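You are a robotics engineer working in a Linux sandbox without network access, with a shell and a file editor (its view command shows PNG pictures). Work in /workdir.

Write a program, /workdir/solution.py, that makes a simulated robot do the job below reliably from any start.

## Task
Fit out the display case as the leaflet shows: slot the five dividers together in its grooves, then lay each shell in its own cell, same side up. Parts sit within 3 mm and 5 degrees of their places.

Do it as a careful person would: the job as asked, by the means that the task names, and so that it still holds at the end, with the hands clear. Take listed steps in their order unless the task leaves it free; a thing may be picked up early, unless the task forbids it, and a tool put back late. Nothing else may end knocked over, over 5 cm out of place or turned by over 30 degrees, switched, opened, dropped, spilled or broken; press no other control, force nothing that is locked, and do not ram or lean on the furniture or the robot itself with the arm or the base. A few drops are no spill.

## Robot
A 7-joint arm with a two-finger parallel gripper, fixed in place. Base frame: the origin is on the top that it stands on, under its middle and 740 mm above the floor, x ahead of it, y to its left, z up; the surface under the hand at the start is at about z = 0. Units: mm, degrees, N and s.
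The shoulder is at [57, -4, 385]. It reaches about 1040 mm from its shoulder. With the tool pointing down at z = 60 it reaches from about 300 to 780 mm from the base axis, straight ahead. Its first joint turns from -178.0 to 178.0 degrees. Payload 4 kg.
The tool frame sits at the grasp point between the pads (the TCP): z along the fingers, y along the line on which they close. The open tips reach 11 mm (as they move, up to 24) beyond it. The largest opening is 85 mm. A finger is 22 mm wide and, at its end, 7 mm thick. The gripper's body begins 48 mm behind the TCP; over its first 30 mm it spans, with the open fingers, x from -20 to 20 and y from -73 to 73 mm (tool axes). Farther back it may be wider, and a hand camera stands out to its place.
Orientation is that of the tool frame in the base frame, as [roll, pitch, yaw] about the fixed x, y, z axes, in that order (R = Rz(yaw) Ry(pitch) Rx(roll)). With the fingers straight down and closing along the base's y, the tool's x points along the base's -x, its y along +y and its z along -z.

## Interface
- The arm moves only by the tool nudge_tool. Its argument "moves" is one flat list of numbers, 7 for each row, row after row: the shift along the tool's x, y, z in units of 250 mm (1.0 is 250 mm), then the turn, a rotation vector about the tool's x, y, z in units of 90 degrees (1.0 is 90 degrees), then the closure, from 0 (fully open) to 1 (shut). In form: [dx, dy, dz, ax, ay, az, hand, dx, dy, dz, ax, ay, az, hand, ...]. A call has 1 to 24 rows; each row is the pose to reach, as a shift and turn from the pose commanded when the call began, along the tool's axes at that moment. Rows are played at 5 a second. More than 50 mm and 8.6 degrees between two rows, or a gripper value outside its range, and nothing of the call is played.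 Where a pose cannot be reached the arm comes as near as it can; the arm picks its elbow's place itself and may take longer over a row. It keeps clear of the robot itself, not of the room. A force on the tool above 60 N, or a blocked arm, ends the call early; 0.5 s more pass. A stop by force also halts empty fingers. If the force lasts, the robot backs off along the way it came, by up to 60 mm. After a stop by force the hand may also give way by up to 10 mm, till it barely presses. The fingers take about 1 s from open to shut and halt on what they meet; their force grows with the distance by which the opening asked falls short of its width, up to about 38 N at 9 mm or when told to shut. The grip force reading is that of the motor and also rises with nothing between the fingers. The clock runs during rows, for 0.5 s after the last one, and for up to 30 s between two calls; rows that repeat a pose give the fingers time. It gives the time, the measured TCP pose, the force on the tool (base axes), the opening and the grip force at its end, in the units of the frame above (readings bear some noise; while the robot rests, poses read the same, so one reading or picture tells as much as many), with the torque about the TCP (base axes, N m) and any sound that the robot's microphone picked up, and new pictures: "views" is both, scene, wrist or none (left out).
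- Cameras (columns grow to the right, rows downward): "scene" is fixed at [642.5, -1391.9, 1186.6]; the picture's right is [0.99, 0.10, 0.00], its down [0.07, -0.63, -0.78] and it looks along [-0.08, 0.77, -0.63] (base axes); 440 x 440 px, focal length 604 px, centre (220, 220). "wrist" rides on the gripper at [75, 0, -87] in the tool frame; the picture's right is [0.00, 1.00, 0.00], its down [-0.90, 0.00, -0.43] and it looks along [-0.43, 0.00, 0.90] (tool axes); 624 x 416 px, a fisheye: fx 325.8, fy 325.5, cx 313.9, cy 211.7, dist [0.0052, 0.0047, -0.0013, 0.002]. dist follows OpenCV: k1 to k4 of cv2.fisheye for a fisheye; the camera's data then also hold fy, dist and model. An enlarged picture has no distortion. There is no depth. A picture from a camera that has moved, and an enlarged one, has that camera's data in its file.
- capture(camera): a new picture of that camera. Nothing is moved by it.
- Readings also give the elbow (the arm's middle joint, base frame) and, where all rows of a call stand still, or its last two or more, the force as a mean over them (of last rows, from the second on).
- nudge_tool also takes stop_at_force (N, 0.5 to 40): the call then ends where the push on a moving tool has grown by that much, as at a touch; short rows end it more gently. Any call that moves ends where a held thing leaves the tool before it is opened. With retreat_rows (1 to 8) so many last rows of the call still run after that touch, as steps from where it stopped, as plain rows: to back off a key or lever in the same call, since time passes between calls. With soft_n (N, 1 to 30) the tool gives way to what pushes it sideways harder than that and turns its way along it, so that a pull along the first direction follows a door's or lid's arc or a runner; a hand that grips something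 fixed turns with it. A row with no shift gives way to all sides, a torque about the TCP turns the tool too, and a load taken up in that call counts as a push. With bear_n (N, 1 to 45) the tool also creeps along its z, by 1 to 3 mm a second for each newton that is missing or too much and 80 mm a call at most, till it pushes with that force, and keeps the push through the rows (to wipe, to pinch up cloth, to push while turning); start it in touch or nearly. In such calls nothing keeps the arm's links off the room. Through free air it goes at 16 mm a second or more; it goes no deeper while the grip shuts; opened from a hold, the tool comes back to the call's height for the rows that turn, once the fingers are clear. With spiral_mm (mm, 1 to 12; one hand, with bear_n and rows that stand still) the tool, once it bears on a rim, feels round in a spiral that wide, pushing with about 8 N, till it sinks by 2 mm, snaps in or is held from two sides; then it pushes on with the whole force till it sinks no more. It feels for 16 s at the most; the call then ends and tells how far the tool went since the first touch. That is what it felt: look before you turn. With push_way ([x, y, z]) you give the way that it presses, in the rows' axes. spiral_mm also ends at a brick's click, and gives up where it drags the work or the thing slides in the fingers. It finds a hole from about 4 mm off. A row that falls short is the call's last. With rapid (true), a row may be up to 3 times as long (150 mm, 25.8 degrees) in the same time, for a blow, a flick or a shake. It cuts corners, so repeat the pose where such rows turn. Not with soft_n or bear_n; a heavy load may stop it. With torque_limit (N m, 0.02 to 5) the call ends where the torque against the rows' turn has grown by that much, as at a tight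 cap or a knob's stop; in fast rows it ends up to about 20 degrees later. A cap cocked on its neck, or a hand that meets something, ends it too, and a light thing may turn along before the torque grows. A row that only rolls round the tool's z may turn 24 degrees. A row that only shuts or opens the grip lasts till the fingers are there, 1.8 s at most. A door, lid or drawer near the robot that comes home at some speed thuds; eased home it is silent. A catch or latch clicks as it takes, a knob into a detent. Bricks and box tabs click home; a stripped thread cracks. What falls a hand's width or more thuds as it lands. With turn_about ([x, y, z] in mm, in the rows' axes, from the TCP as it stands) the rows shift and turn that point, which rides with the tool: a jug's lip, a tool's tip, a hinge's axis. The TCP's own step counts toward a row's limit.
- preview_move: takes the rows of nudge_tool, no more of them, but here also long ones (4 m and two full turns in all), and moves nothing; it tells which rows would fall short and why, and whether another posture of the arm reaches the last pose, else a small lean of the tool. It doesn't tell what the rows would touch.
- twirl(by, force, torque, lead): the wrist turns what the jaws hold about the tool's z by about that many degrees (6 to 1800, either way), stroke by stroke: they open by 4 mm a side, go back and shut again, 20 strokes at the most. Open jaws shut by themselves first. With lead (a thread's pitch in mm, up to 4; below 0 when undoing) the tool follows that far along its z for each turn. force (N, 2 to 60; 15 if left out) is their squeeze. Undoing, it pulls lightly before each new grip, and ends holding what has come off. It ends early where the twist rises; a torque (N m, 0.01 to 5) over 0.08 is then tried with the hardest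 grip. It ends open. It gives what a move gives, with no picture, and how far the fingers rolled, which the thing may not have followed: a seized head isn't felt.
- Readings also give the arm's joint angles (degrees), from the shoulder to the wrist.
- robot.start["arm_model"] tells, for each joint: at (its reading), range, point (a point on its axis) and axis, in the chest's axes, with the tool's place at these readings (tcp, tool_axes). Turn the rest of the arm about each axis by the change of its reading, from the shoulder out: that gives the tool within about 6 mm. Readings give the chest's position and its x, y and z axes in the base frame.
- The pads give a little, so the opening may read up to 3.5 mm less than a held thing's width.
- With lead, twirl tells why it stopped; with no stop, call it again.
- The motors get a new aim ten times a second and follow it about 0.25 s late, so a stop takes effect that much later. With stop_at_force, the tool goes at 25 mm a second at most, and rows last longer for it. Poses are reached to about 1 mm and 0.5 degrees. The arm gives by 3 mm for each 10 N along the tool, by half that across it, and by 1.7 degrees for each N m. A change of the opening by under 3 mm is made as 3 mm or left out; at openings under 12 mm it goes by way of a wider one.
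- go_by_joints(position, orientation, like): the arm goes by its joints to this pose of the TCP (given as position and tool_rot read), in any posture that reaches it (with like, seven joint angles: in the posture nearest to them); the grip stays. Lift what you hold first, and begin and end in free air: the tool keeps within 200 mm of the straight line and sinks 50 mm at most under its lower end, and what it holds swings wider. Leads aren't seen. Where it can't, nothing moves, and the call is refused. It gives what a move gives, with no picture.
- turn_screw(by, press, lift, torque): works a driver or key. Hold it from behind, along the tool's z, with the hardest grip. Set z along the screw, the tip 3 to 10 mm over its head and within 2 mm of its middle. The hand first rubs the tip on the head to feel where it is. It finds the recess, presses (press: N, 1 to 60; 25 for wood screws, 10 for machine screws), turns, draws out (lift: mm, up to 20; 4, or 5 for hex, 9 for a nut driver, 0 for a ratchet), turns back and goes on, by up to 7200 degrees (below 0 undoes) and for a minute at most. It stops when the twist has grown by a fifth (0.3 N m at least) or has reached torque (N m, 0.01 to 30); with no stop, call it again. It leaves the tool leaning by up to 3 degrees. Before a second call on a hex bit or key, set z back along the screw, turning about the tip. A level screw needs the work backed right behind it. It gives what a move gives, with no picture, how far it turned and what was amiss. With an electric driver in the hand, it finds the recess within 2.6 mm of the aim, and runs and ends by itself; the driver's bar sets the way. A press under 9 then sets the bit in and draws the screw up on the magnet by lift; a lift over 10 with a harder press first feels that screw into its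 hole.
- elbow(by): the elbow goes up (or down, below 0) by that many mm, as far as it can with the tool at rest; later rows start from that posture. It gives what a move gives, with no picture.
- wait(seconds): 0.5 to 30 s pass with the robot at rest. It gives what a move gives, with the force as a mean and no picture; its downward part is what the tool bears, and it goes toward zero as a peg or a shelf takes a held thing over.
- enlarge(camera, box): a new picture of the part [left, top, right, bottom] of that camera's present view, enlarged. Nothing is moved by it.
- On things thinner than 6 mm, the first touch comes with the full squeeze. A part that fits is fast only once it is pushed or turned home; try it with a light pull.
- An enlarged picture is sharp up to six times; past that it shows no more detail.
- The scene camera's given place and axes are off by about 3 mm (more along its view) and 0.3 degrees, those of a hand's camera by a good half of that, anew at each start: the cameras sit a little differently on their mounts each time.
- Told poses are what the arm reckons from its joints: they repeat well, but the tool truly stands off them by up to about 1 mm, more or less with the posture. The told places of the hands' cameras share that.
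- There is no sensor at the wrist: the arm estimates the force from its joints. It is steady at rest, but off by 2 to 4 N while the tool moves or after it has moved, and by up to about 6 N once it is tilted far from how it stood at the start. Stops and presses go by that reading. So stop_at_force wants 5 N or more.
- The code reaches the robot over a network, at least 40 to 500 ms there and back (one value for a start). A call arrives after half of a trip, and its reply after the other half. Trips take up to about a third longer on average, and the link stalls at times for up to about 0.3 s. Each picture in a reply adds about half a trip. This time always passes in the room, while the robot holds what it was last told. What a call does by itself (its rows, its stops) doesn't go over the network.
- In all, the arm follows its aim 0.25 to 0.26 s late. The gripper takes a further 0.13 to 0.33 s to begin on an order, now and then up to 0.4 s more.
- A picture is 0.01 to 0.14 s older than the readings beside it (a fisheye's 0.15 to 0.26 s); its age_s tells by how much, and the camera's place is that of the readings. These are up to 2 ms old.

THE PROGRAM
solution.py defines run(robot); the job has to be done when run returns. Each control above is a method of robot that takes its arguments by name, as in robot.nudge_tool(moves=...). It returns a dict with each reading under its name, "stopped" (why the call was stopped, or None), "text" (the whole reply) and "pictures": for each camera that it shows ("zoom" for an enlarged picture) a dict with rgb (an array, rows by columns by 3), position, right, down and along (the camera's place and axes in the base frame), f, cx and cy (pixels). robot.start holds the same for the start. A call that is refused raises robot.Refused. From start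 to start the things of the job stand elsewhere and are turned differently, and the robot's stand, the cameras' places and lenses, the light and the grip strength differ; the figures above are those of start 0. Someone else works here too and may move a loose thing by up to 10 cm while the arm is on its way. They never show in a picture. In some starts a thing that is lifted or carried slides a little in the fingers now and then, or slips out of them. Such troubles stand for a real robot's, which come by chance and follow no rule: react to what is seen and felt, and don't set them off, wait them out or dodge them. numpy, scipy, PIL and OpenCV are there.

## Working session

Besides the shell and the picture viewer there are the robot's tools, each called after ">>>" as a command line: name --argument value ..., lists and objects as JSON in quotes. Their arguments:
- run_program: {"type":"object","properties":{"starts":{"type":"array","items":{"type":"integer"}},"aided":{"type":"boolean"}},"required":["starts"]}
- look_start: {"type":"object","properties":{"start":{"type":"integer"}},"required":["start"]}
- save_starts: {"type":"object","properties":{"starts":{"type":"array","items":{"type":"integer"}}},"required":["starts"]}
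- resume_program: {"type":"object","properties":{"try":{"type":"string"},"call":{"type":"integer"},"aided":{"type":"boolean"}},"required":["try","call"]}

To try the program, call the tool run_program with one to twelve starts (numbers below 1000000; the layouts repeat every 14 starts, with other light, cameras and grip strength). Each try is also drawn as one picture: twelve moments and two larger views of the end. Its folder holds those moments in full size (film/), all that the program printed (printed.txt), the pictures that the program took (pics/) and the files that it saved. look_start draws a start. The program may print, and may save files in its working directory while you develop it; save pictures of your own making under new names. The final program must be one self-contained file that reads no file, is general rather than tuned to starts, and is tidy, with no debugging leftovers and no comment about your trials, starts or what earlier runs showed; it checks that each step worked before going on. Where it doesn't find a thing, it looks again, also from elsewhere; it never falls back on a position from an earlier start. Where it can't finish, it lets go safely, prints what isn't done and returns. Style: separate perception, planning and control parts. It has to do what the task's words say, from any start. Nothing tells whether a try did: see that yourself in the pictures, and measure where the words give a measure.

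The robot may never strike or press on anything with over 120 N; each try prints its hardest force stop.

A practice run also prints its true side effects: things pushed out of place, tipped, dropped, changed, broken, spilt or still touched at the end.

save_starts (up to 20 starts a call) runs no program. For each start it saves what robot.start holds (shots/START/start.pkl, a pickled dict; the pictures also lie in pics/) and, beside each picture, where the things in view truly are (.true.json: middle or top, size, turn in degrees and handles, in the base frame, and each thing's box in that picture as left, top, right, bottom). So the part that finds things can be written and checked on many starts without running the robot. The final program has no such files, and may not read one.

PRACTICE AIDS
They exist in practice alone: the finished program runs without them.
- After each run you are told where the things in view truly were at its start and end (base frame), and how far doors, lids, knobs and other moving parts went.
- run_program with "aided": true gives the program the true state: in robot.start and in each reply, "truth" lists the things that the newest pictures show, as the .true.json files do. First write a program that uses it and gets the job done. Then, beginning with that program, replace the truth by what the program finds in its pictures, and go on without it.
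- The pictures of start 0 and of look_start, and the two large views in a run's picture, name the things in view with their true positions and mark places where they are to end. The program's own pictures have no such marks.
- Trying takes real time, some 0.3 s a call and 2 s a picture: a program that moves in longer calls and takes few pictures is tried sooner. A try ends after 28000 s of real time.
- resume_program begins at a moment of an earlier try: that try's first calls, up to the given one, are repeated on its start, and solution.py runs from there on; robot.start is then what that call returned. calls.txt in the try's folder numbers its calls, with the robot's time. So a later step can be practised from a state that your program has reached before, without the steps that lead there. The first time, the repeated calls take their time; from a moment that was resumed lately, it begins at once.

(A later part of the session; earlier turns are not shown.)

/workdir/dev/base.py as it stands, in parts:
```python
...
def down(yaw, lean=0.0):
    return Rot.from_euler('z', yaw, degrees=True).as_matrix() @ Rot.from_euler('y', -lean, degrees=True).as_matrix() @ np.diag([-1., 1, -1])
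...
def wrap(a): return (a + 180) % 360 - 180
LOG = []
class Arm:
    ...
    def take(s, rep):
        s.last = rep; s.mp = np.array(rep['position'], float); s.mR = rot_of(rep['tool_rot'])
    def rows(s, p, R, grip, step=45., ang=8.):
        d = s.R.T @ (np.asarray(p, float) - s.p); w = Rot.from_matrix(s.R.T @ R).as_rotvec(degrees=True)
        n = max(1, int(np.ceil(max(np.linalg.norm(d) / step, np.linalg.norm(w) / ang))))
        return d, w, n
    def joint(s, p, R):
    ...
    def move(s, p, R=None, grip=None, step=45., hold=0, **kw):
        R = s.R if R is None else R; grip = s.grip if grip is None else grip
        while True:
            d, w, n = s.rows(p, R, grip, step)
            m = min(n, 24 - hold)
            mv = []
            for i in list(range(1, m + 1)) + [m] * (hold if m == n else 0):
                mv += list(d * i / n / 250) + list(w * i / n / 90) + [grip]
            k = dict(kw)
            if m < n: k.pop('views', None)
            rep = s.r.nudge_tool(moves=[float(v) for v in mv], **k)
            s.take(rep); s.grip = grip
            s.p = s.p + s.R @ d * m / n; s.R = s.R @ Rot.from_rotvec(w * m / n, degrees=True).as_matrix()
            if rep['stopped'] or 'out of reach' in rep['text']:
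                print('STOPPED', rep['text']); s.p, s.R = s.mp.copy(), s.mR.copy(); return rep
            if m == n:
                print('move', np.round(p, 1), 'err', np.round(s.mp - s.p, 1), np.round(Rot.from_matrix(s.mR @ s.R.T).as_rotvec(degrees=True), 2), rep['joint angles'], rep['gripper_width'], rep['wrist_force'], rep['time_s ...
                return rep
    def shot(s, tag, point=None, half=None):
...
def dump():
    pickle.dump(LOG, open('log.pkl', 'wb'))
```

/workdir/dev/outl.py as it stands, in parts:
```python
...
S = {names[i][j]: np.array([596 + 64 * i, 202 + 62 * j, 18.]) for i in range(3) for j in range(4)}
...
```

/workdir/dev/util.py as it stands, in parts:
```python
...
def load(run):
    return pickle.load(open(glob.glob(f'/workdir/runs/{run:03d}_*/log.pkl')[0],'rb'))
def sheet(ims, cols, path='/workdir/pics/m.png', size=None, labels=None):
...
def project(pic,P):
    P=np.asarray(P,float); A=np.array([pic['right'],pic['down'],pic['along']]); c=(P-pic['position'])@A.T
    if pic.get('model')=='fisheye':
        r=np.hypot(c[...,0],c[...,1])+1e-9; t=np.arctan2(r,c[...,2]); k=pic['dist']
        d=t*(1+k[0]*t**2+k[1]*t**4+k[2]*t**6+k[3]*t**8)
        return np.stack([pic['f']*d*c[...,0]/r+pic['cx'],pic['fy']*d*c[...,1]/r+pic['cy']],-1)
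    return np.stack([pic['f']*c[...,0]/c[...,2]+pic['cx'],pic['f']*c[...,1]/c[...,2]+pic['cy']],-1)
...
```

View /workdir/pics/m.png

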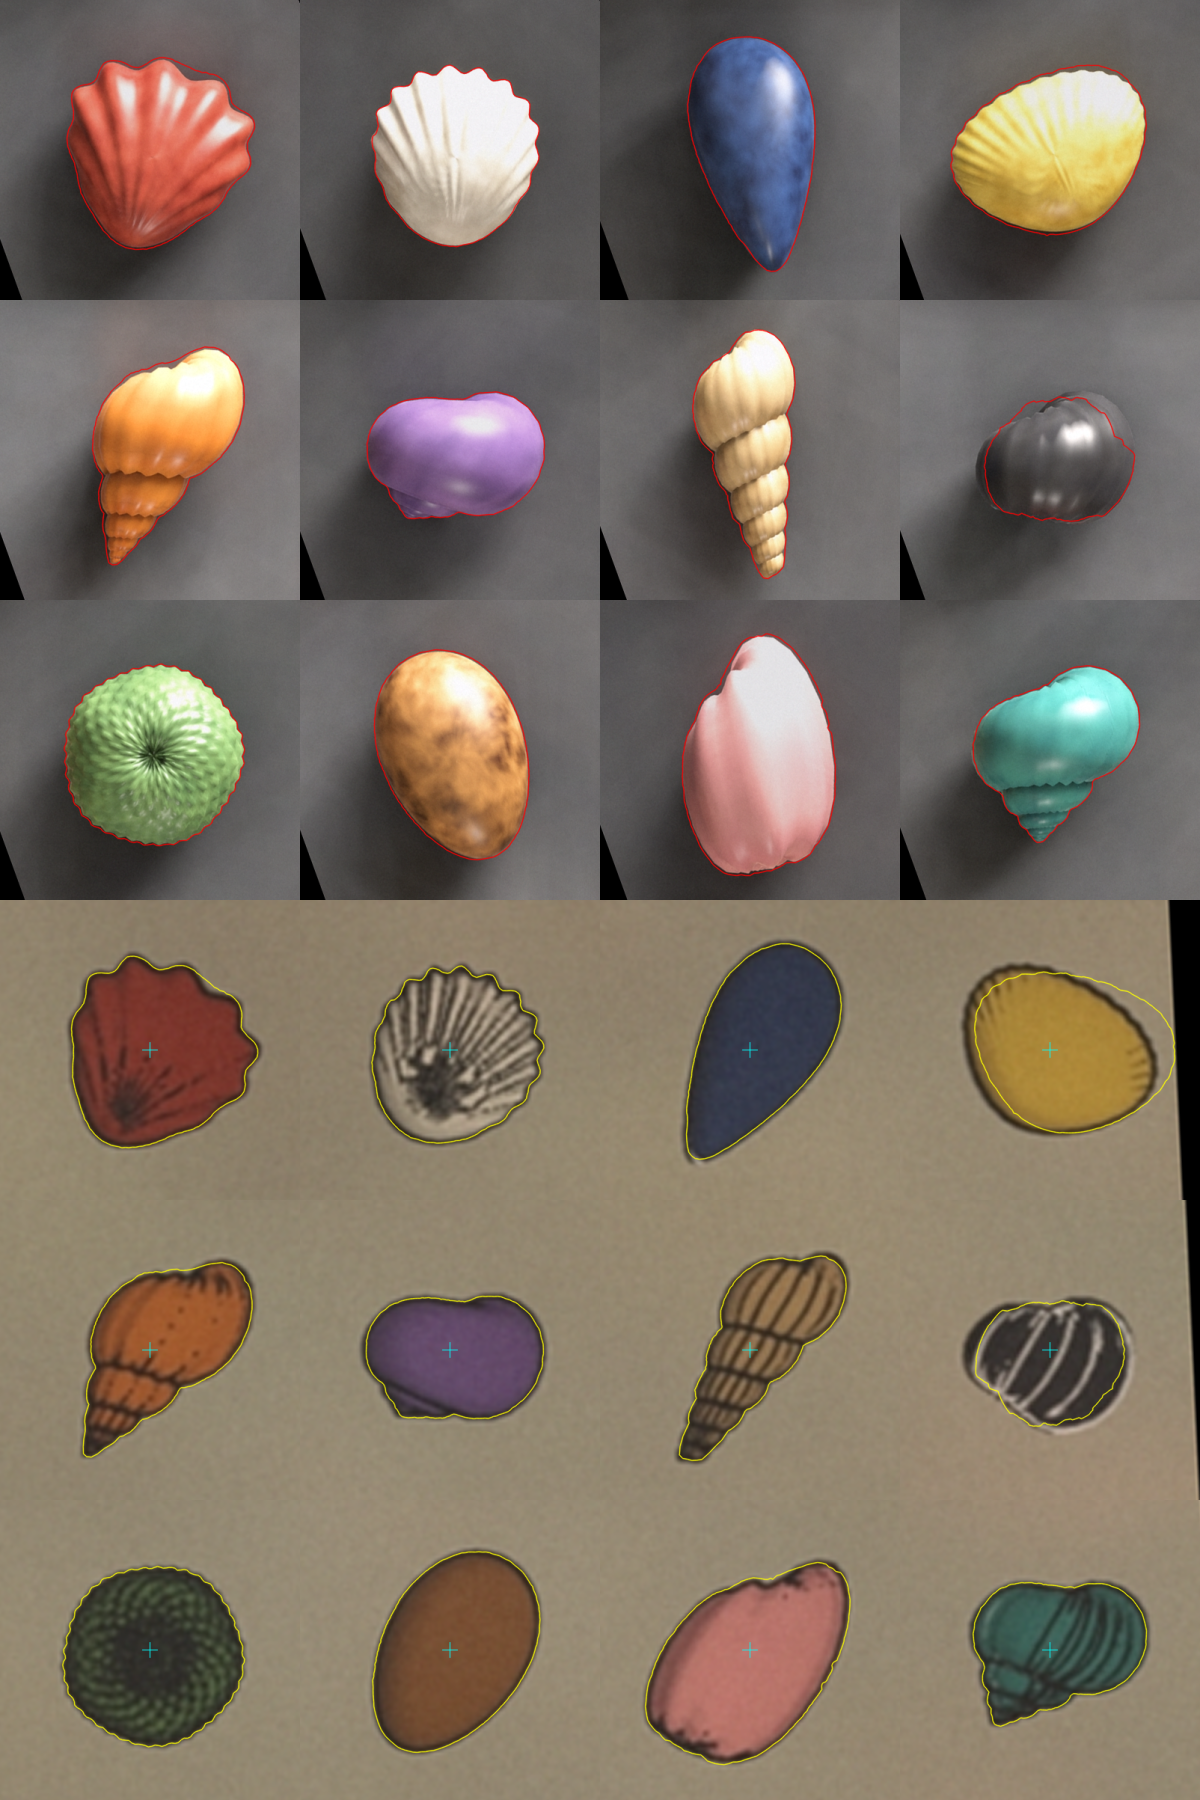

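```bash
cd /workdir; cat > /tmp/a.py <<'E'
import sys; sys.path.insert(0,'dev')
from outl import *
L={l['tag']:l for l in load(7)}
ims=[];lab=[]
for n in S:
    c=[]
    for t,l in L.items():
        if t.startswith('side') and t.endswith(n):
            d=l['pic']['position']-S[n]; c.append((np.degrees(np.arcsin(d[2]/np.linalg.norm(d))),t))
    for e,t in sorted(c)[:3]:
        ims.append(cv2.rotate(L[t]['pic']['rgb'],cv2.ROTATE_180)); lab.append(f'{t} {e:.0f}')
sheet(ims,9,size=190,labels=lab)
# finger profile in the plane x=+11 of the tool frame
L6={l['tag']:l for l in load(6)}
ims=[]
for t in ('rackz','rack3z'):
  l=L6[t]
  Y,Z=np.meshgrid(np.arange(-70,70.01,0.2),np.arange(-40,30.01,0.2)); P=np.stack([Y*0+11,Y,Z],-1)@l['R'].T+l['p']
  m=project(l['pic'],P).astype(np.float32); im=np.clip(cv2.remap(l['pic']['rgb'],m[...,0],m[...,1],cv2.INTER_CUBIC)*1.8,0,255).astype(np.uint8)
  for y in range(-70,71,10): cv2.line(im,((y+70)*5,0),((y+70)*5,350),(255,255,0)); cv2.putText(im,str(y),((y+70)*5,345),0,0.35,(255,255,0))
  for z in range(-40,31,10): cv2.line(im,(0,(z+40)*5),(700,(z+40)*5),(255,255,0)); cv2.putText(im,str(z),(0,(z+40)*5),0,0.35,(255,255,0))
  ims.append(im)
sheet(ims,2,path='pics/m2.png')
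E
python3 /tmp/a.py
```

```text
(no output)
```

View /workdir/pics/m.png

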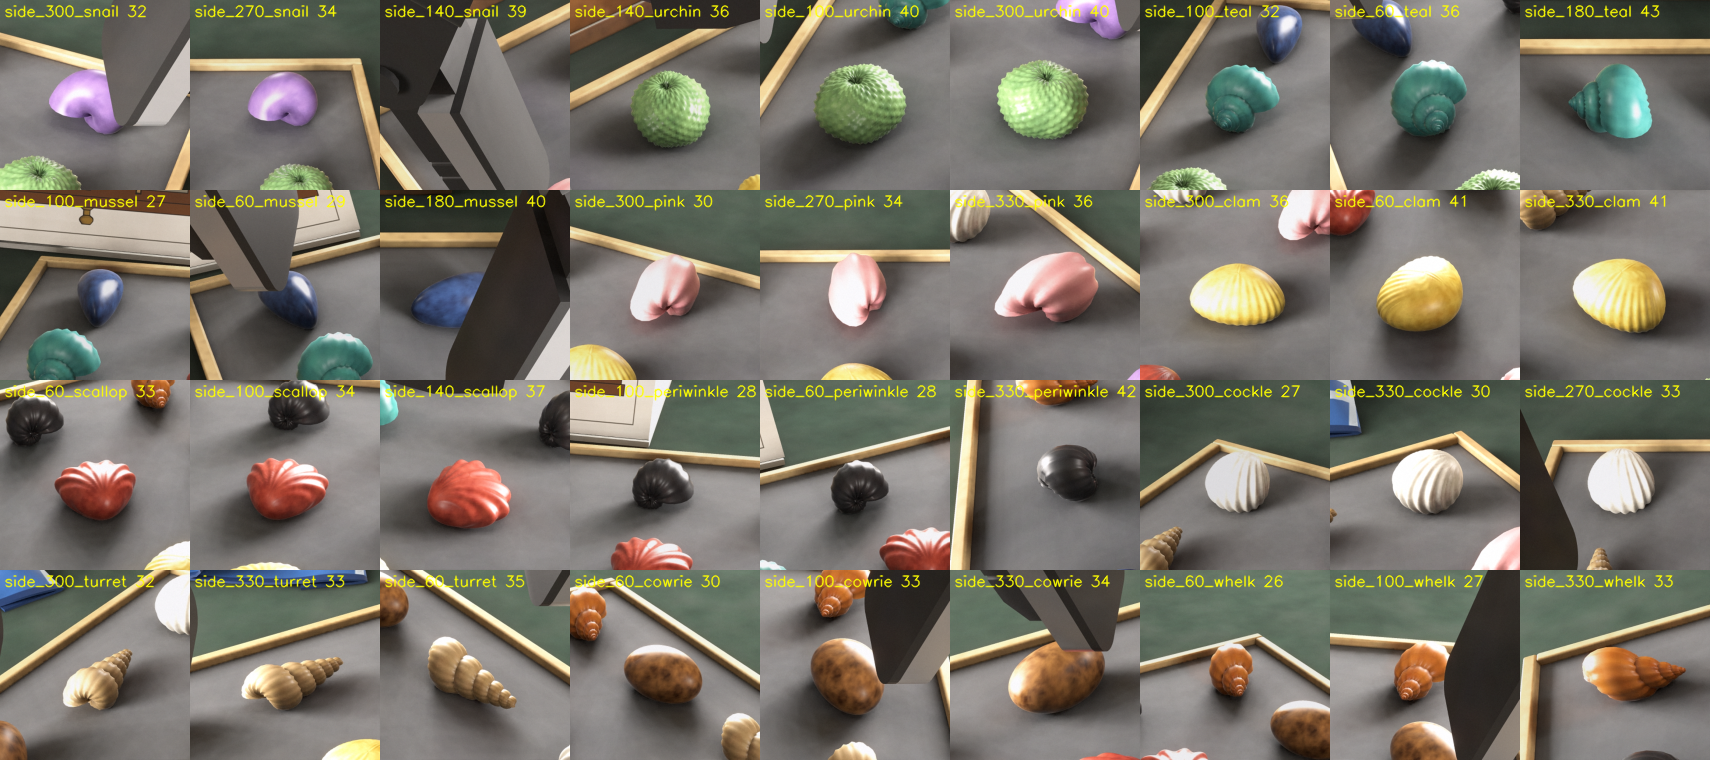

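View /workdir/pics/m2.png

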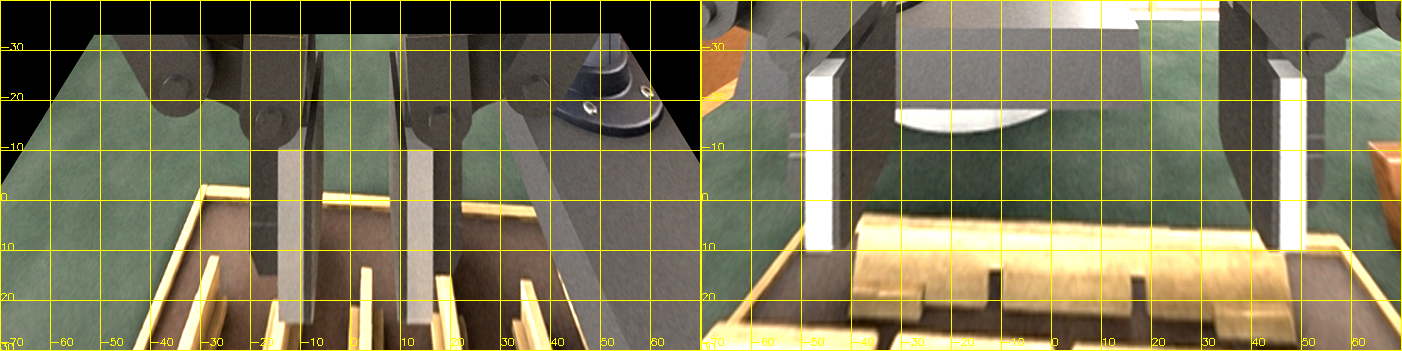

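```bash
cd /workdir; sed -i "s/^                print('move'/                if VERB: print('move'/; s/^LOG = \[\]/LOG = []; VERB = False/" dev/base.py; cat dev/base.py > solution.py; cat >> solution.py <<'E'

def run(robot):
    try: go(robot)
    finally: dump()
def go(robot):
    a = Arm(robot)
    T = robot.start['truth']
    case = [t for t in T if 'case' in t['name']][0]
    D = sorted([t for t in T if 'divider' in t['name']], key=lambda t: np.hypot(t['centre'][0] - 60, t['centre'][1]))
    a.move([a.p[0], a.p[1], 380])
    yaw = D[0]['yaw']; u = np.array([np.cos(np.radians(yaw)), np.sin(np.radians(yaw)), 0])
    c = np.array(D[2]['centre']) * [1, 1, 0] + 80 * u + [0, 0, 220]
    a.joint([c[0], c[1], 330], down(yaw)); r = a.move(c, down(yaw, -20), grip=0.8); print(r['joint angles'])
    for t in D[:4]:
        print(t['name'], t['centre'], t['yaw'])
        for s in (0, 30, 45, 60, 78):
            line = ''
            for lean in (0, 10, 20, 30, 40, 50, 60):
                R = down(yaw, -lean)
                tip = np.array(t['centre']) * [1, 1, 0] + s * u + [0, 0, 18]
                p = tip - 24 * R[:, 2]
                mv = []
                for q in (p - 100 * R[:, 2], p):
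                    d, w, n = a.rows(q, R, 0.8); mv += list(d / 250) + list(w / 90) + [0.8]
                x = robot.preview_move(moves=[float(v) for v in mv])['text']
                line += '    ok  ' if 'every row' in x else ' %s%s%4s ' % (x.split('(row ')[1][0], 'Bd' if 'body' in x else 'J' + x.split('joint ')[1][0] if 'joint' in x else '??', x.split('short by ')[1].split('.')[0])
            print('  s', s, line)
E
```

```text
(no output)
```

>>> run_program --starts '[6,13,12,0]' --aided true

```text
start 6: the program ran to its end; ended at 26 s after 143 calls; force stops 0; side effects: none; picture: runs/008_start6/film.png
truly, at the start (base frame, mm): display case middle [376.0, 269.0, 20.0], turned 7.0 degrees; long divider middle [30.0, 261.0, 19.0], turned 2.0 degrees; long divider middle [27.0, 341.0, 19.0], turned 2.0 degrees; short divider middle [32.0, 221.0, 19.0], turned 2.0 degrees; short divider middle [28.0, 301.0, 19.0], turned 2.0 degrees; short divider middle [25.0, 381.0, 19.0], turned 2.0 degrees; scallop shell middle [660.0, 325.0, 16.0], turned 74.0 degrees; cockle shell middle [724.0, 202.0, 19.0], turned 89.0 degrees; mussel shell middle [596.0, 388.0, 16.0], turned 98.0 degrees; clam shell middle [660.0, 264.0, 16.0], turned 113.0 degrees; whelk shell middle [724.0, 387.0, 18.0], turned 72.0 degrees; snail shell middle [596.0, 202.0, 19.0], turned 65.0 degrees; turret shell middle [724.0, 264.0, 16.0], turned 100.0 degrees; periwinkle shell middle [660.0, 388.0, 18.0], turned 85.0 degrees; urchin shell middle [596.0, 264.0, 18.0], turned 76.0 degrees; tiger cowrie shell middle [724.0, 326.0, 18.0], turned 111.0 degrees
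truly, at the end (base frame, mm): display case middle [376.0, 269.0, 20.0], turned 7.0 degrees; long divider middle [30.0, 261.0, 19.0], turned 2.0 degrees; long divider middle [27.0, 341.0, 19.0], turned 2.0 degrees; short divider middle [32.0, 221.0, 19.0], turned 2.0 degrees; short divider middle [28.0, 301.0, 19.0], turned 2.0 degrees; short divider middle [25.0, 381.0, 19.0], turned 2.0 degrees; scallop shell middle [660.0, 325.0, 16.0], turned 74.0 degrees; cockle shell middle [724.0, 202.0, 19.0], turned 89.0 degrees; mussel shell middle [596.0, 388.0, 16.0], turned 98.0 degrees; clam shell middle [660.0, 264.0, 16.0], turned 113.0 degrees; whelk shell middle [724.0, 387.0, 18.0], turned 72.0 degrees; snail shell middle [596.0, 202.0, 19.0], turned 65.0 degrees; turret shell middle [724.0, 264.0, 16.0], turned 100.0 degrees; periwinkle shell middle [660.0, 388.0, 18.0], turned 85.0 degrees; urchin shell middle [596.0, 264.0, 18.0], turned 76.0 degrees; tiger cowrie shell middle [724.0, 326.0, 18.0], turned 111.0 degrees
[47.9, 25.0, -19.9, 122.0, -14.3, 43.7, 126.7]
short divider [32.0, 221.0, 19.0] 2.0
  s 0  1Bd  10  1J4   4  2Bd  96  1Bd   8  1Bd  15  1Bd  26  1Bd  29 
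  s 30  1J4  11  2Bd  90  2Bd  96  1Bd   5  1Bd   7  2Bd  88  2Bd  34 
  s 45  1J4   9  2Bd  91  2Bd  96  2Bd  97  2Bd  84  2Bd  69     ok  
  s 60  2Bd  88  2Bd  90  2Bd  90  2Bd  79  2Bd  60     ok      ok  
  s 78  2Bd  87  2Bd  88  2Bd  65     ok      ok      ok      ok  
long divider [30.0, 261.0, 19.0] 2.0
  s 0  2Bd  30  2Bd  30  2Bd  35  2Bd  44  2Bd  58  2Bd  59  2Bd  49 
  s 30  2Bd  28  2Bd  28  2Bd  34  2Bd  40  2Bd  40  2Bd  25     ok  
  s 45  2Bd  27  2Bd  28  2Bd  33  2Bd  33  2Bd  20  2Bd   6     ok  
  s 60  2Bd  26  2Bd  26  2Bd  26  2Bd  17     ok      ok      ok  
  s 78  2Bd  25  2Bd  24  2Bd   4     ok      ok      ok      ok  
short divider [28.0, 301.0, 19.0] 2.0
  s 0     ok      ok      ok      ok      ok      ok      ok  
  s 30     ok      ok      ok      ok      ok      ok      ok  
  s 45     ok      ok      ok      ok      ok      ok      ok  
  s 60     ok      ok      ok      ok      ok      ok      ok  
  s 78     ok      ok      ok      ok      ok      ok      ok  
long divider [27.0, 341.0, 19.0] 2.0
  s 0     ok      ok      ok      ok      ok      ok      ok  
  s 30     ok      ok      ok      ok      ok      ok      ok  
  s 45     ok      ok      ok      ok      ok      ok      ok  
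  s 60     ok      ok      ok      ok      ok      ok      ok  
  s 78     ok      ok      ok      ok      ok      ok      ok

start 13: the program ran to its end; ended at 14 s after 143 calls; force stops 0; side effects: none; picture: runs/008_start13/film.png
truly, at the start (base frame, mm): display case middle [370.0, 280.0, 20.0], turned -2.0 degrees; long divider middle [75.0, 256.0, 19.0], turned -1.0 degrees; long divider middle [77.0, 336.0, 19.0], turned -1.0 degrees; short divider middle [74.0, 216.0, 19.0], turned -1.0 degrees; short divider middle [76.0, 296.0, 19.0], turned -1.0 degrees; short divider middle [78.0, 376.0, 19.0], turned -1.0 degrees; scallop shell middle [660.0, 325.0, 16.0], turned 74.0 degrees; cockle shell middle [724.0, 202.0, 19.0], turned 89.0 degrees; mussel shell middle [596.0, 388.0, 16.0], turned 98.0 degrees; clam shell middle [660.0, 264.0, 16.0], turned 113.0 degrees; whelk shell middle [724.0, 387.0, 18.0], turned 72.0 degrees; snail shell middle [596.0, 202.0, 19.0], turned 65.0 degrees; turret shell middle [724.0, 264.0, 16.0], turned 100.0 degrees; periwinkle shell middle [660.0, 388.0, 18.0], turned 85.0 degrees; urchin shell middle [596.0, 264.0, 18.0], turned 76.0 degrees; tiger cowrie shell middle [724.0, 326.0, 18.0], turned 111.0 degrees
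truly, at the end (base frame, mm): display case middle [370.0, 280.0, 20.0], turned -2.0 degrees; long divider middle [75.0, 256.0, 19.0], turned -1.0 degrees; long divider middle [77.0, 336.0, 19.0], turned -1.0 degrees; short divider middle [74.0, 216.0, 19.0], turned -1.0 degrees; short divider middle [76.0, 296.0, 19.0], turned -1.0 degrees; short divider middle [78.0, 376.0, 19.0], turned -1.0 degrees; scallop shell middle [660.0, 325.0, 16.0], turned 74.0 degrees; cockle shell middle [724.0, 202.0, 19.0], turned 89.0 degrees; mussel shell middle [596.0, 388.0, 16.0], turned 98.0 degrees; clam shell middle [660.0, 264.0, 16.0], turned 113.0 degrees; whelk shell middle [724.0, 387.0, 18.0], turned 72.0 degrees; snail shell middle [596.0, 202.0, 19.0], turned 65.0 degrees; turret shell middle [724.0, 264.0, 16.0], turned 100.0 degrees; periwinkle shell middle [660.0, 388.0, 18.0], turned 85.0 degrees; urchin shell middle [596.0, 264.0, 18.0], turned 76.0 degrees; tiger cowrie shell middle [724.0, 326.0, 18.0], turned 111.0 degrees
[41.9, 25.9, -17.6, 119.8, -13.2, 46.3, 130.6]
short divider [74.0, 216.0, 19.0] -1.0
  s 0  1J4  18  2J4  97  2Bd  96  2Bd  97  2Bd  88  2Bd  72     ok  
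  s 30  1J4  11  2Bd  88  2Bd  83  2Bd  56     ok      ok      ok  
  s 45  2J4  88  2Bd  79     ok      ok      ok      ok      ok  
  s 60  2J4  67     ok      ok      ok      ok      ok      ok  
  s 78     ok      ok      ok      ok      ok      ok      ok  
long divider [75.0, 256.0, 19.0] -1.0
  s 0  2Bd  37  2Bd  42  2Bd  48  2Bd  48  2Bd  39  2Bd  23     ok  
  s 30  2Bd  39  2Bd  39  2Bd  34  2Bd   6     ok      ok      ok  
  s 45  2Bd  39  2Bd  31     ok      ok      ok      ok      ok  
  s 60  2Bd  11     ok      ok      ok      ok      ok      ok  
  s 78     ok      ok      ok      ok      ok      ok      ok  
short divider [76.0, 296.0, 19.0] -1.0
  s 0     ok      ok      ok      ok      ok      ok      ok  
  s 30     ok      ok      ok      ok      ok      ok      ok  
  s 45     ok      ok      ok      ok      ok      ok      ok  
  s 60     ok      ok      ok      ok      ok      ok      ok  
  s 78     ok      ok      ok      ok      ok      ok      ok  
long divider [77.0, 336.0, 19.0] -1.0
  s 0     ok      ok      ok      ok      ok      ok      ok  
  s 30     ok      ok      ok      ok      ok      ok      ok  
  s 45     ok      ok      ok      ok      ok      ok      ok  
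  s 60     ok      ok      ok      ok      ok      ok      ok  
  s 78     ok      ok      ok      ok      ok      ok      ok

start 12: the program ran to its end; ended at 16 s after 143 calls; force stops 0; side effects: none; picture: runs/008_start12/film.png
truly, at the start (base frame, mm): display case middle [472.0, -81.0, 20.0], turned -44.0 degrees; long divider middle [228.0, 103.0, 19.0], turned -48.0 degrees; long divider middle [288.0, 157.0, 19.0], turned -48.0 degrees; short divider middle [198.0, 77.0, 19.0], turned -48.0 degrees; short divider middle [258.0, 130.0, 19.0], turned -48.0 degrees; short divider middle [317.0, 184.0, 19.0], turned -48.0 degrees; scallop shell middle [697.0, -236.0, 16.0], turned 29.0 degrees; cockle shell middle [655.0, -369.0, 19.0], turned 44.0 degrees; mussel shell middle [696.0, -147.0, 16.0], turned 53.0 degrees; clam shell middle [654.0, -280.0, 16.0], turned 68.0 degrees; whelk shell middle [786.0, -238.0, 18.0], turned 27.0 degrees; snail shell middle [564.0, -279.0, 19.0], turned 20.0 degrees; turret shell middle [699.0, -325.0, 16.0], turned 55.0 degrees; periwinkle shell middle [741.0, -193.0, 18.0], turned 40.0 degrees; urchin shell middle [608.0, -235.0, 18.0], turned 31.0 degrees; tiger cowrie shell middle [743.0, -282.0, 18.0], turned 66.0 degrees
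truly, at the end (base frame, mm): display case middle [472.0, -81.0, 20.0], turned -44.0 degrees; long divider middle [228.0, 103.0, 19.0], turned -48.0 degrees; long divider middle [288.0, 157.0, 19.0], turned -48.0 degrees; short divider middle [198.0, 77.0, 19.0], turned -48.0 degrees; short divider middle [258.0, 130.0, 19.0], turned -48.0 degrees; short divider middle [317.0, 184.0, 19.0], turned -48.0 degrees; scallop shell middle [697.0, -236.0, 16.0], turned 29.0 degrees; cockle shell middle [655.0, -369.0, 19.0], turned 44.0 degrees; mussel shell middle [696.0, -147.0, 16.0], turned 53.0 degrees; clam shell middle [654.0, -280.0, 16.0], turned 68.0 degrees; whelk shell middle [786.0, -238.0, 18.0], turned 27.0 degrees; snail shell middle [564.0, -279.0, 19.0], turned 20.0 degrees; turret shell middle [699.0, -325.0, 16.0], turned 55.0 degrees; periwinkle shell middle [741.0, -193.0, 18.0], turned 40.0 degrees; urchin shell middle [608.0, -235.0, 18.0], turned 31.0 degrees; tiger cowrie shell middle [743.0, -282.0, 18.0], turned 66.0 degrees
[-8.0, 21.9, -8.0, 125.9, -16.1, 47.2, 145.0]
short divider [198.0, 77.0, 19.0] -48.0
  s 0  1J4  58  1J4  36  2J4  70     ok      ok      ok      ok  
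  s 30  1J4  46  1J4  22     ok      ok      ok      ok      ok  
  s 45  1J4  40  1J4  13     ok      ok      ok      ok      ok  
  s 60  1J4  36  2J4  79     ok      ok      ok      ok      ok  
  s 78  1J4  30     ok      ok      ok      ok      ok      ok  
long divider [228.0, 103.0, 19.0] -48.0
  s 0  1J4  35  1J4  11     ok      ok      ok      ok      ok  
  s 30  1J4  23     ok      ok      ok      ok      ok      ok  
  s 45  1J4  19     ok      ok      ok      ok      ok      ok  
  s 60  1J4  13     ok      ok      ok      ok      ok      ok  
  s 78  2J4  89     ok      ok      ok      ok      ok      ok  
short divider [258.0, 130.0, 19.0] -48.0
  s 0     ok      ok      ok      ok      ok      ok      ok  
  s 30     ok      ok      ok      ok      ok      ok      ok  
  s 45     ok      ok      ok      ok      ok      ok      ok  
  s 60     ok      ok      ok      ok      ok      ok      ok  
  s 78     ok      ok      ok      ok      ok      ok      ok  
long divider [288.0, 157.0, 19.0] -48.0
  s 0     ok      ok      ok      ok      ok      ok      ok  
  s 30     ok      ok      ok      ok      ok      ok      ok  
  s 45     ok      ok      ok      ok      ok      ok      ok  
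  s 60     ok      ok      ok      ok      ok      ok      ok  
  s 78     ok      ok      ok      ok      ok      ok      ok

start 0: the program ran to its end; ended at 30 s after 143 calls; force stops 0; side effects: none; picture: runs/008_start0/film.png
truly, at the start (base frame, mm): display case middle [472.0, -66.0, 20.0], turned -46.0 degrees; long divider middle [195.0, 161.0, 19.0], turned -42.0 degrees; long divider middle [249.0, 221.0, 19.0], turned -42.0 degrees; short divider middle [168.0, 131.0, 19.0], turned -42.0 degrees; short divider middle [222.0, 191.0, 19.0], turned -42.0 degrees; short divider middle [275.0, 250.0, 19.0], turned -42.0 degrees; scallop shell middle [697.0, -236.0, 16.0], turned 29.0 degrees; cockle shell middle [655.0, -369.0, 19.0], turned 44.0 degrees; mussel shell middle [696.0, -147.0, 16.0], turned 53.0 degrees; clam shell middle [654.0, -280.0, 16.0], turned 68.0 degrees; whelk shell middle [786.0, -238.0, 18.0], turned 27.0 degrees; snail shell middle [564.0, -279.0, 19.0], turned 20.0 degrees; turret shell middle [699.0, -325.0, 16.0], turned 55.0 degrees; periwinkle shell middle [741.0, -193.0, 18.0], turned 40.0 degrees; urchin shell middle [608.0, -235.0, 18.0], turned 31.0 degrees; tiger cowrie shell middle [743.0, -282.0, 18.0], turned 66.0 degrees
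truly, at the end (base frame, mm): display case middle [472.0, -66.0, 20.0], turned -46.0 degrees; long divider middle [195.0, 161.0, 19.0], turned -42.0 degrees; long divider middle [249.0, 221.0, 19.0], turned -42.0 degrees; short divider middle [168.0, 131.0, 19.0], turned -42.0 degrees; short divider middle [222.0, 191.0, 19.0], turned -42.0 degrees; short divider middle [275.0, 250.0, 19.0], turned -42.0 degrees; scallop shell middle [697.0, -236.0, 16.0], turned 29.0 degrees; cockle shell middle [655.0, -369.0, 19.0], turned 44.0 degrees; mussel shell middle [696.0, -147.0, 16.0], turned 53.0 degrees; clam shell middle [654.0, -280.0, 16.0], turned 68.0 degrees; whelk shell middle [786.0, -238.0, 18.0], turned 27.0 degrees; snail shell middle [564.0, -279.0, 19.0], turned 20.0 degrees; turret shell middle [699.0, -325.0, 16.0], turned 55.0 degrees; periwinkle shell middle [741.0, -193.0, 18.0], turned 40.0 degrees; urchin shell middle [608.0, -235.0, 18.0], turned 31.0 degrees; tiger cowrie shell middle [743.0, -282.0, 18.0], turned 66.0 degrees
[-33.3, 37.5, -64.8, 127.1, 20.9, 44.4, 93.7]
short divider [168.0, 131.0, 19.0] -42.0
  s 0  1J4  58  1J4  41  1J4  14     ok      ok      ok      ok  
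  s 30  1J4  47  1J4  29  2J4  60     ok      ok      ok      ok  
  s 45  1J4  43  1J4  23     ok      ok      ok      ok      ok  
  s 60  1J4  38  1J4  16     ok      ok      ok      ok      ok  
  s 78  1J4  34  1J4   6     ok      ok      ok      ok      ok  
long divider [195.0, 161.0, 19.0] -42.0
  s 0  1J4  27  1J4  11     ok      ok      ok      ok      ok  
  s 30  1J4  18  2J4  67     ok      ok      ok      ok      ok  
  s 45  1J4  15     ok      ok      ok      ok      ok      ok  
  s 60  1J4   9     ok      ok      ok      ok      ok      ok  
  s 78  1J4   6     ok      ok      ok      ok      ok      ok  
short divider [222.0, 191.0, 19.0] -42.0
  s 0     ok      ok      ok      ok      ok      ok      ok  
  s 30     ok      ok      ok      ok      ok      ok      ok  
  s 45     ok      ok      ok      ok      ok      ok      ok  
  s 60     ok      ok      ok      ok      ok      ok      ok  
  s 78     ok      ok      ok      ok      ok      ok      ok  
long divider [249.0, 221.0, 19.0] -42.0
  s 0     ok      ok      ok      ok      ok      ok      ok  
  s 30     ok      ok      ok      ok      ok      ok      ok  
  s 45     ok      ok      ok      ok      ok      ok      ok  
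  s 60     ok      ok      ok      ok      ok      ok      ok  
  s 78     ok      ok      ok      ok      ok      ok      ok
```

```bash
cd /workdir; cat dev/base.py > solution.py; cat >> solution.py <<'E'
import sys
def run(robot):
    sys.stdout = open('out.txt', 'w')
    try: go(robot)
    finally: dump(); sys.stdout.close()
def err(a, p, R):
    return np.round(a.mp - p, 1), np.round(Rot.from_matrix(a.mR @ R.T).as_rotvec(degrees=True), 2)
def fine(a, p, R, hold=0, **kw):
    a.p, a.R = a.mp.copy(), a.mR.copy()
    r = a.move(p, R, hold=hold, **kw); print('  fine', np.round(p, 1), *err(a, p, R), r['wrist_force'], r['ft_torque'], r['time_s']); return r
def go(robot):
    a = Arm(robot)
    T = robot.start['truth']
    case = [t for t in T if 'case' in t['name']][0]
    D = sorted([t for t in T if 'divider' in t['name']], key=lambda t: np.hypot(t['centre'][0] - 60, t['centre'][1]))
    a.move([a.p[0], a.p[1], 380])
    cy = case['yaw']; cu = np.array([np.cos(np.radians(cy)), np.sin(np.radians(cy)), 0]); cv = np.array([-cu[1], cu[0], 0])
    C = np.array(case['centre']) * [1, 1, 0] + 15.5 * cv
    a.joint(C + [0, 0, 330], down(cy - 90, -25))
    a.move(C + [0, 0, 130] - 20 * cv, hold=3)
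    a.shot('cal'); a.shot('calz', a.mp + a.mR @ [0, 0, 0], 58)
    a.move(a.p, grip=0.6, hold=4); a.shot('calz2', a.mp + a.mR @ [0, 0, 10], 30)
    sc = robot.start['pictures']['scene']; c = np.array([sc['right'], sc['down'], sc['along']]) @ (a.mp - sc['position']); uv = c[:2] / c[2] * sc['f'] + 220
    LOG.append(dict(tag='fing', pic=robot.enlarge(camera='scene', box=[int(uv[0] - 36), int(uv[1] - 46), int(uv[0] + 36), int(uv[1] + 26)])['pictures']['zoom'], p=a.mp, R=a.mR))
    t = D[3]
    yaw = t['yaw']; u = np.array([np.cos(np.radians(yaw)), np.sin(np.radians(yaw)), 0])
    R = down(yaw, -25)
    tip = np.array(t['centre']) * [1, 1, 0] + [0, 0, 19] - 20 * u
    p = tip - 24 * R[:, 2]
    a.joint(p + [0, 0, 200], R); a.move(a.p, grip=0.8, hold=3); a.shot('rack_hi')
    a.move(p + [0, 0, 60], hold=2); a.shot('rack_lo')
    r = fine(a, p, R); fine(a, p, R)
    r = a.move(a.p, grip=1.0, hold=3); print(r['text']); a.shot('grip')
    r = a.move(a.p + [0, 0, 30], step=10); print(r['text']); a.shot('lift')
    a.move(a.p + [0, 0, 100])
    R = down(cy + 180, -25)
    p = C + 30.5 * cv + 20 * cu + [0, 0, 19] - 24 * R[:, 2]
    a.joint(p + [0, 0, 130], R); r = a.move(a.p, hold=2); print(r['text']); a.shot('hi'); print(r.get('truth'))
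    for z in (60, 60, 60, 35, 35, 30, 27, 27, 27):
        fine(a, p + [0, 0, z], R)
    a.shot('lo'); a.shot('loz', C + 30.5 * cv + 105 * cu + [0, 0, 40], 40); a.shot('loz2', C + 30.5 * cv + 55 * cu + [0, 0, 55], 40)
    for d in ([0.3, 0, 0], [0.6, 0, 0], [0.6, 0.3, 0], [0.6, 0.6, 0], [0.3, 0.6, 0], [0, 0, 0], [0, 0, 0]):
        fine(a, p + [0, 0, 27] + d, R)
    for y in (0.1, 0.2, 0.3, 0.1, 0, 0):
        fine(a, p + [0, 0, 27], down(cy + 180 + y, -25))
    for z in (50, 40, 38, 36, 34, 32, 30, 28):
        r = a.move(p + [0, 0, z], R); print('open loop', z, *err(a, a.p, R), r['wrist_force'])
    for k in range(3):
        r = robot.wait(seconds=1); a.take(r); print('wait', *err(a, a.p, R), r['wrist_force'], a.shot('w')['right'])
E
```

```text
(no output)
```

>>> run_program --starts '[3]' --aided true

```text
start 3: the program ran to its end; ended at 79 s after 63 calls; force stops 0; side effects: long slat1 is still touched; picture: runs/009_start3/film.png
truly, at the start (base frame, mm): display case middle [465.0, -59.0, 20.0], turned -45.0 degrees; long divider middle [211.0, 160.0, 19.0], turned -47.0 degrees; long divider middle [270.0, 215.0, 19.0], turned -47.0 degrees; short divider middle [182.0, 133.0, 19.0], turned -47.0 degrees; short divider middle [241.0, 187.0, 19.0], turned -47.0 degrees; short divider middle [299.0, 242.0, 19.0], turned -47.0 degrees; scallop shell middle [697.0, -236.0, 16.0], turned 29.0 degrees; cockle shell middle [655.0, -369.0, 19.0], turned 44.0 degrees; mussel shell middle [696.0, -147.0, 16.0], turned 53.0 degrees; clam shell middle [654.0, -280.0, 16.0], turned 68.0 degrees; whelk shell middle [786.0, -238.0, 18.0], turned 27.0 degrees; snail shell middle [564.0, -279.0, 19.0], turned 20.0 degrees; turret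 shell middle [699.0, -325.0, 16.0], turned 55.0 degrees; periwinkle shell middle [741.0, -193.0, 18.0], turned 40.0 degrees; urchin shell middle [608.0, -235.0, 18.0], turned 31.0 degrees; tiger cowrie shell middle [743.0, -282.0, 18.0], turned 66.0 degrees
truly, at the end (base frame, mm): display case middle [465.0, -59.0, 20.0], turned -45.0 degrees; long divider middle [212.0, 160.0, 19.0], turned -47.0 degrees; long divider middle [499.0, -27.0, 46.0], turned 135.0 degrees; short divider middle [182.0, 133.0, 19.0], turned -47.0 degrees; short divider middle [241.0, 187.0, 19.0], turned -47.0 degrees; short divider middle [299.0, 242.0, 19.0], turned -47.0 degrees; scallop shell middle [697.0, -236.0, 16.0], turned 29.0 degrees; cockle shell middle [655.0, -369.0, 19.0], turned 44.0 degrees; mussel shell middle [696.0, -147.0, 16.0], turned 53.0 degrees; clam shell middle [654.0, -280.0, 16.0], turned 68.0 degrees; whelk shell middle [786.0, -238.0, 18.0], turned 27.0 degrees; snail shell middle [564.0, -279.0, 19.0], turned 20.0 degrees; turret shell middle [699.0, -325.0, 16.0], turned 55.0 degrees; periwinkle shell middle [741.0, -193.0, 18.0], turned 40.0 degrees; urchin shell middle [608.0, -235.0, 18.0], turned 31.0 degrees; tiger cowrie shell middle [743.0, -282.0, 18.0], turned 66.0 degrees
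```

```bash
cd /workdir; grep -v "chest\|elbow\|joints allow" runs/009*/out.txt | cut -c1-330; python3 -c "
import sys; sys.path.insert(0,'dev')
from util import *
L=[l for l in load(9) if l['tag']!='w']
sheet([l['pic']['rgb'] for l in L if l['pic']['rgb'].shape[0]==416],3,labels=[l['tag'] for l in L if l['pic']['rgb'].shape[0]==416],size=520)
sheet([l['pic']['rgb'] for l in L if l['pic']['rgb'].shape[0]!=416],3,path='pics/m2.png',size=480)
"
```

```text
  fine [263.3 222.2  40.8] [ 0.2 -0.3 -0.1] [0.34 0.07 0.02] [-0.1, -0.6, 1.8] [0.09, -0.03, 0.05] 22.4
  fine [263.3 222.2  40.8] [0.2 0.4 0.6] [-0.28 -0.14  0.04] [1.4, 1.1, -0.6] [-0.07, 0.26, 0.21] 23.4
time_s: 25.6
position: [263.5, 222.3, 41.4]
tool_rot: [-179.9, -24.7, 132.9]
wrist_force: [1.9, 1.9, -0.8]
mean force: [1.75, 1.62, -0.62]
ft_torque: [-0.11, 0.32, 0.23]
gripper_width: 4.9
gripper_force: 18.4
joint angles: [4.8, 57.6, -25.0, 129.5, -18.8, 5.8, 131.1]
time_s: 27.8
position: [262.9, 222.8, 71.6]
tool_rot: [-179.9, -24.7, 132.9]
wrist_force: [0.8, -0.7, -0.7]
ft_torque: [0.2, 0.14, -0.13]
gripper_width: 4.9
gripper_force: 19.4
joint angles: [4.8, 52.0, -25.5, 130.3, -19.0, 10.2, 129.2]
time_s: 37.9
position: [503.8, -33.1, 172.2]
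tool_rot: [179.8, -25.2, -44.7]
wrist_force: [1.1, -1.9, -1.8]
mean force: [1.06, -1.83, -1.84]
ft_torque: [0.18, -0.01, 0.1]
gripper_width: 4.9
gripper_force: 18.9
joint angles: [45.4, 41.9, 51.9, 124.4, -52.8, 15.3, -1.5]
[{'name': 'display case', 'centre': [465.0, -59.0, 20.0], 'size': [271.0, 233.0, 40.0], 'yaw': -45.0, 'tilt': 0, 'foot_top_z': [0.0, 40.0]}, {'name': 'long divider', 'centre': [212.0, 160.0, 19.0], 'size': [247.0, 5.0, 22.0], 'yaw': -47.0, 'tilt': 0, 'foot_top_z': [8.0, 30.0]}, {'name': 'long divider', 'centre': [497.0, -27.0, 1
  fine [504.5 -33.4 100.8] [ 0.1  0.1 -0.1] [-0.01 -0.13 -0.16] [1.7, -1.9, 0.0] [0.18, 0.23, 0.12] 39.8
  fine [504.5 -33.4 100.8] [ 0.2 -0.3 -0.6] [-0.01 -0.13 -0.16] [1.2, -2.1, 0.0] [0.24, 0.22, 0.14] 40.8
  fine [504.5 -33.4 100.8] [0.  0.4 0.7] [ 0.21  0.21 -0.1 ] [0.6, -3.5, 0.5] [0.44, 0.0, 0.21] 42.1
  fine [504.5 -33.4  75.8] [ 0.3 -0.5 -0.8] [ 0.15  0.28 -0.24] [0.4, -2.9, -1.0] [0.31, 0.04, 0.26] 43.1
  fine [504.5 -33.4  75.8] [-1.2  0.4  0.5] [-0.29 -0.42  0.44] [1.6, -3.1, -1.7] [0.23, 0.07, 0.1] 44.1
  fine [504.5 -33.4  70.8] [ 0.8 -0.5 -0.6] [ 0.21  0.21 -0.1 ] [1.8, -2.1, 1.8] [0.32, 0.22, 0.13] 45.1
  fine [504.5 -33.4  67.8] [-0.1  0.5  0.2] [-0.26  0.12 -0.13] [0.9, -2.9, -2.1] [0.36, -0.03, 0.18] 46.2
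  fine [504.5 -33.4  67.8] [ 0.5 -0.3  0.6] [ 0.38 -0.38  0.35] [1.1, -1.4, -1.2] [0.05, 0.01, 0.04] 47.2
  fine [504.5 -33.4  67.8] [-0.8 -0.1 -1. ] [-0.26  0.12 -0.13] [0.7, -1.9, -0.2] [0.17, 0.05, 0.19] 48.2
  fine [504.8 -33.4  67.8] [0.2 0.4 0.2] [-0.26  0.12 -0.13] [-0.5, -2.9, 0.3] [0.29, -0.01, 0.24] 50.8
  fine [505.1 -33.4  67.8] [-0.1  0.1  0.1] [ 0.28  0.15 -0.16] [-0.4, -4.3, 0.0] [0.58, -0.02, 0.26] 51.9
  fine [505.1 -33.1  67.8] [-0.1 -0.2  0. ] [ 0.21  0.21 -0.1 ] [-0.3, -4.2, 0.0] [0.57, -0.02, 0.26] 52.9
  fine [505.1 -32.8  67.8] [ 0.5 -0.6 -0.3] [-0.15 -0.41  0.39] [0.4, -2.6, -1.4] [0.27, 0.05, 0.19] 54.0
  fine [504.8 -32.8  67.8] [-0.4  0.4 -0.2] [-0.26  0.12 -0.13] [1.7, -2.8, -1.2] [0.24, 0.19, 0.14] 55.0
  fine [504.5 -33.4  67.8] [ 0.5 -0.1  0. ] [ 0.28  0.15 -0.16] [0.4, -2.1, -0.8] [0.21, -0.03, 0.07] 56.1
  fine [504.5 -33.4  67.8] [-0.4  0.   0. ] [-0.01 -0.27  0.28] [0.5, -3.6, -0.2] [0.43, 0.12, 0.22] 57.2
  fine [504.5 -33.4  67.8] [-0.3 -0.1  0.2] [-0.08 -0.21  0.14] [-0.4, -4.6, 0.5] [0.58, 0.06, 0.31] 58.2
  fine [504.5 -33.4  67.8] [-0.2 -0.1  0.1] [-0.12  0.26  0.07] [2.0, -2.9, 0.4] [0.34, 0.37, 0.1] 59.2
  fine [504.5 -33.4  67.8] [ 1.   0.4 -0.2] [-0.12  0.26 -0.03] [1.9, -2.3, 0.8] [0.28, 0.36, 0.09] 60.3
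  fine [504.5 -33.4  67.8] [ 0.  -0.1 -0.3] [ 0.46 -0.18 -0.39] [1.0, -3.2, -0.4] [0.35, 0.13, 0.21] 61.3
  fine [504.5 -33.4  67.8] [-0.9 -0.7 -0.4] [-0.08 -0.21  0.24] [1.6, -1.8, -1.1] [0.1, 0.22, 0.22] 62.3
  fine [504.5 -33.4  67.8] [ 0.   0.8 -0.2] [-0.12  0.26 -0.33] [1.7, -1.9, 0.3] [0.18, 0.13, 0.31] 63.4
open loop 50 [0.6 0.7 0.9] [-0.06  0.2  -0.18] [2.3, -2.7, 0.1]
open loop 40 [ 0.6 -0.1  0.8] [-0.19  0.19 -0.33] [0.6, -3.2, 0.4]
open loop 38 [0.5 0.1 0.1] [-0.12  0.26 -0.33] [0.6, -3.4, 0.2]
open loop 36 [ 0.7  0.3 -0.1] [-0.19  0.19 -0.23] [1.9, -3.0, -1.5]
open loop 34 [0.7 0.3 0.2] [-0.19  0.19 -0.23] [-0.5, -2.3, 0.1]
open loop 32 [ 0.7  0.4 -0.1] [-0.12  0.26 -0.33] [0.7, -2.6, -1.2]
open loop 30 [0.7 0.5 0.5] [-0.12  0.26 -0.33] [2.0, -3.5, -1.7]
open loop 28 [0.8 0.4 0.7] [-0.19  0.19 -0.33] [0.8, -4.1, -0.5]
wait [0.8 0.4 0.8] [-0.12  0.26 -0.33] [0.6, -4.1, -0.5] [-0.7104 -0.7038  0.006 ]
wait [0.8 0.4 0.8] [-0.12  0.26 -0.33] [0.7, -3.9, -0.5] [-0.7104 -0.7038  0.006 ]
wait [0.8 0.4 0.8] [-0.19  0.19 -0.33] [0.7, -3.9, -0.5] [-0.7104 -0.7038  0.006 ]
```

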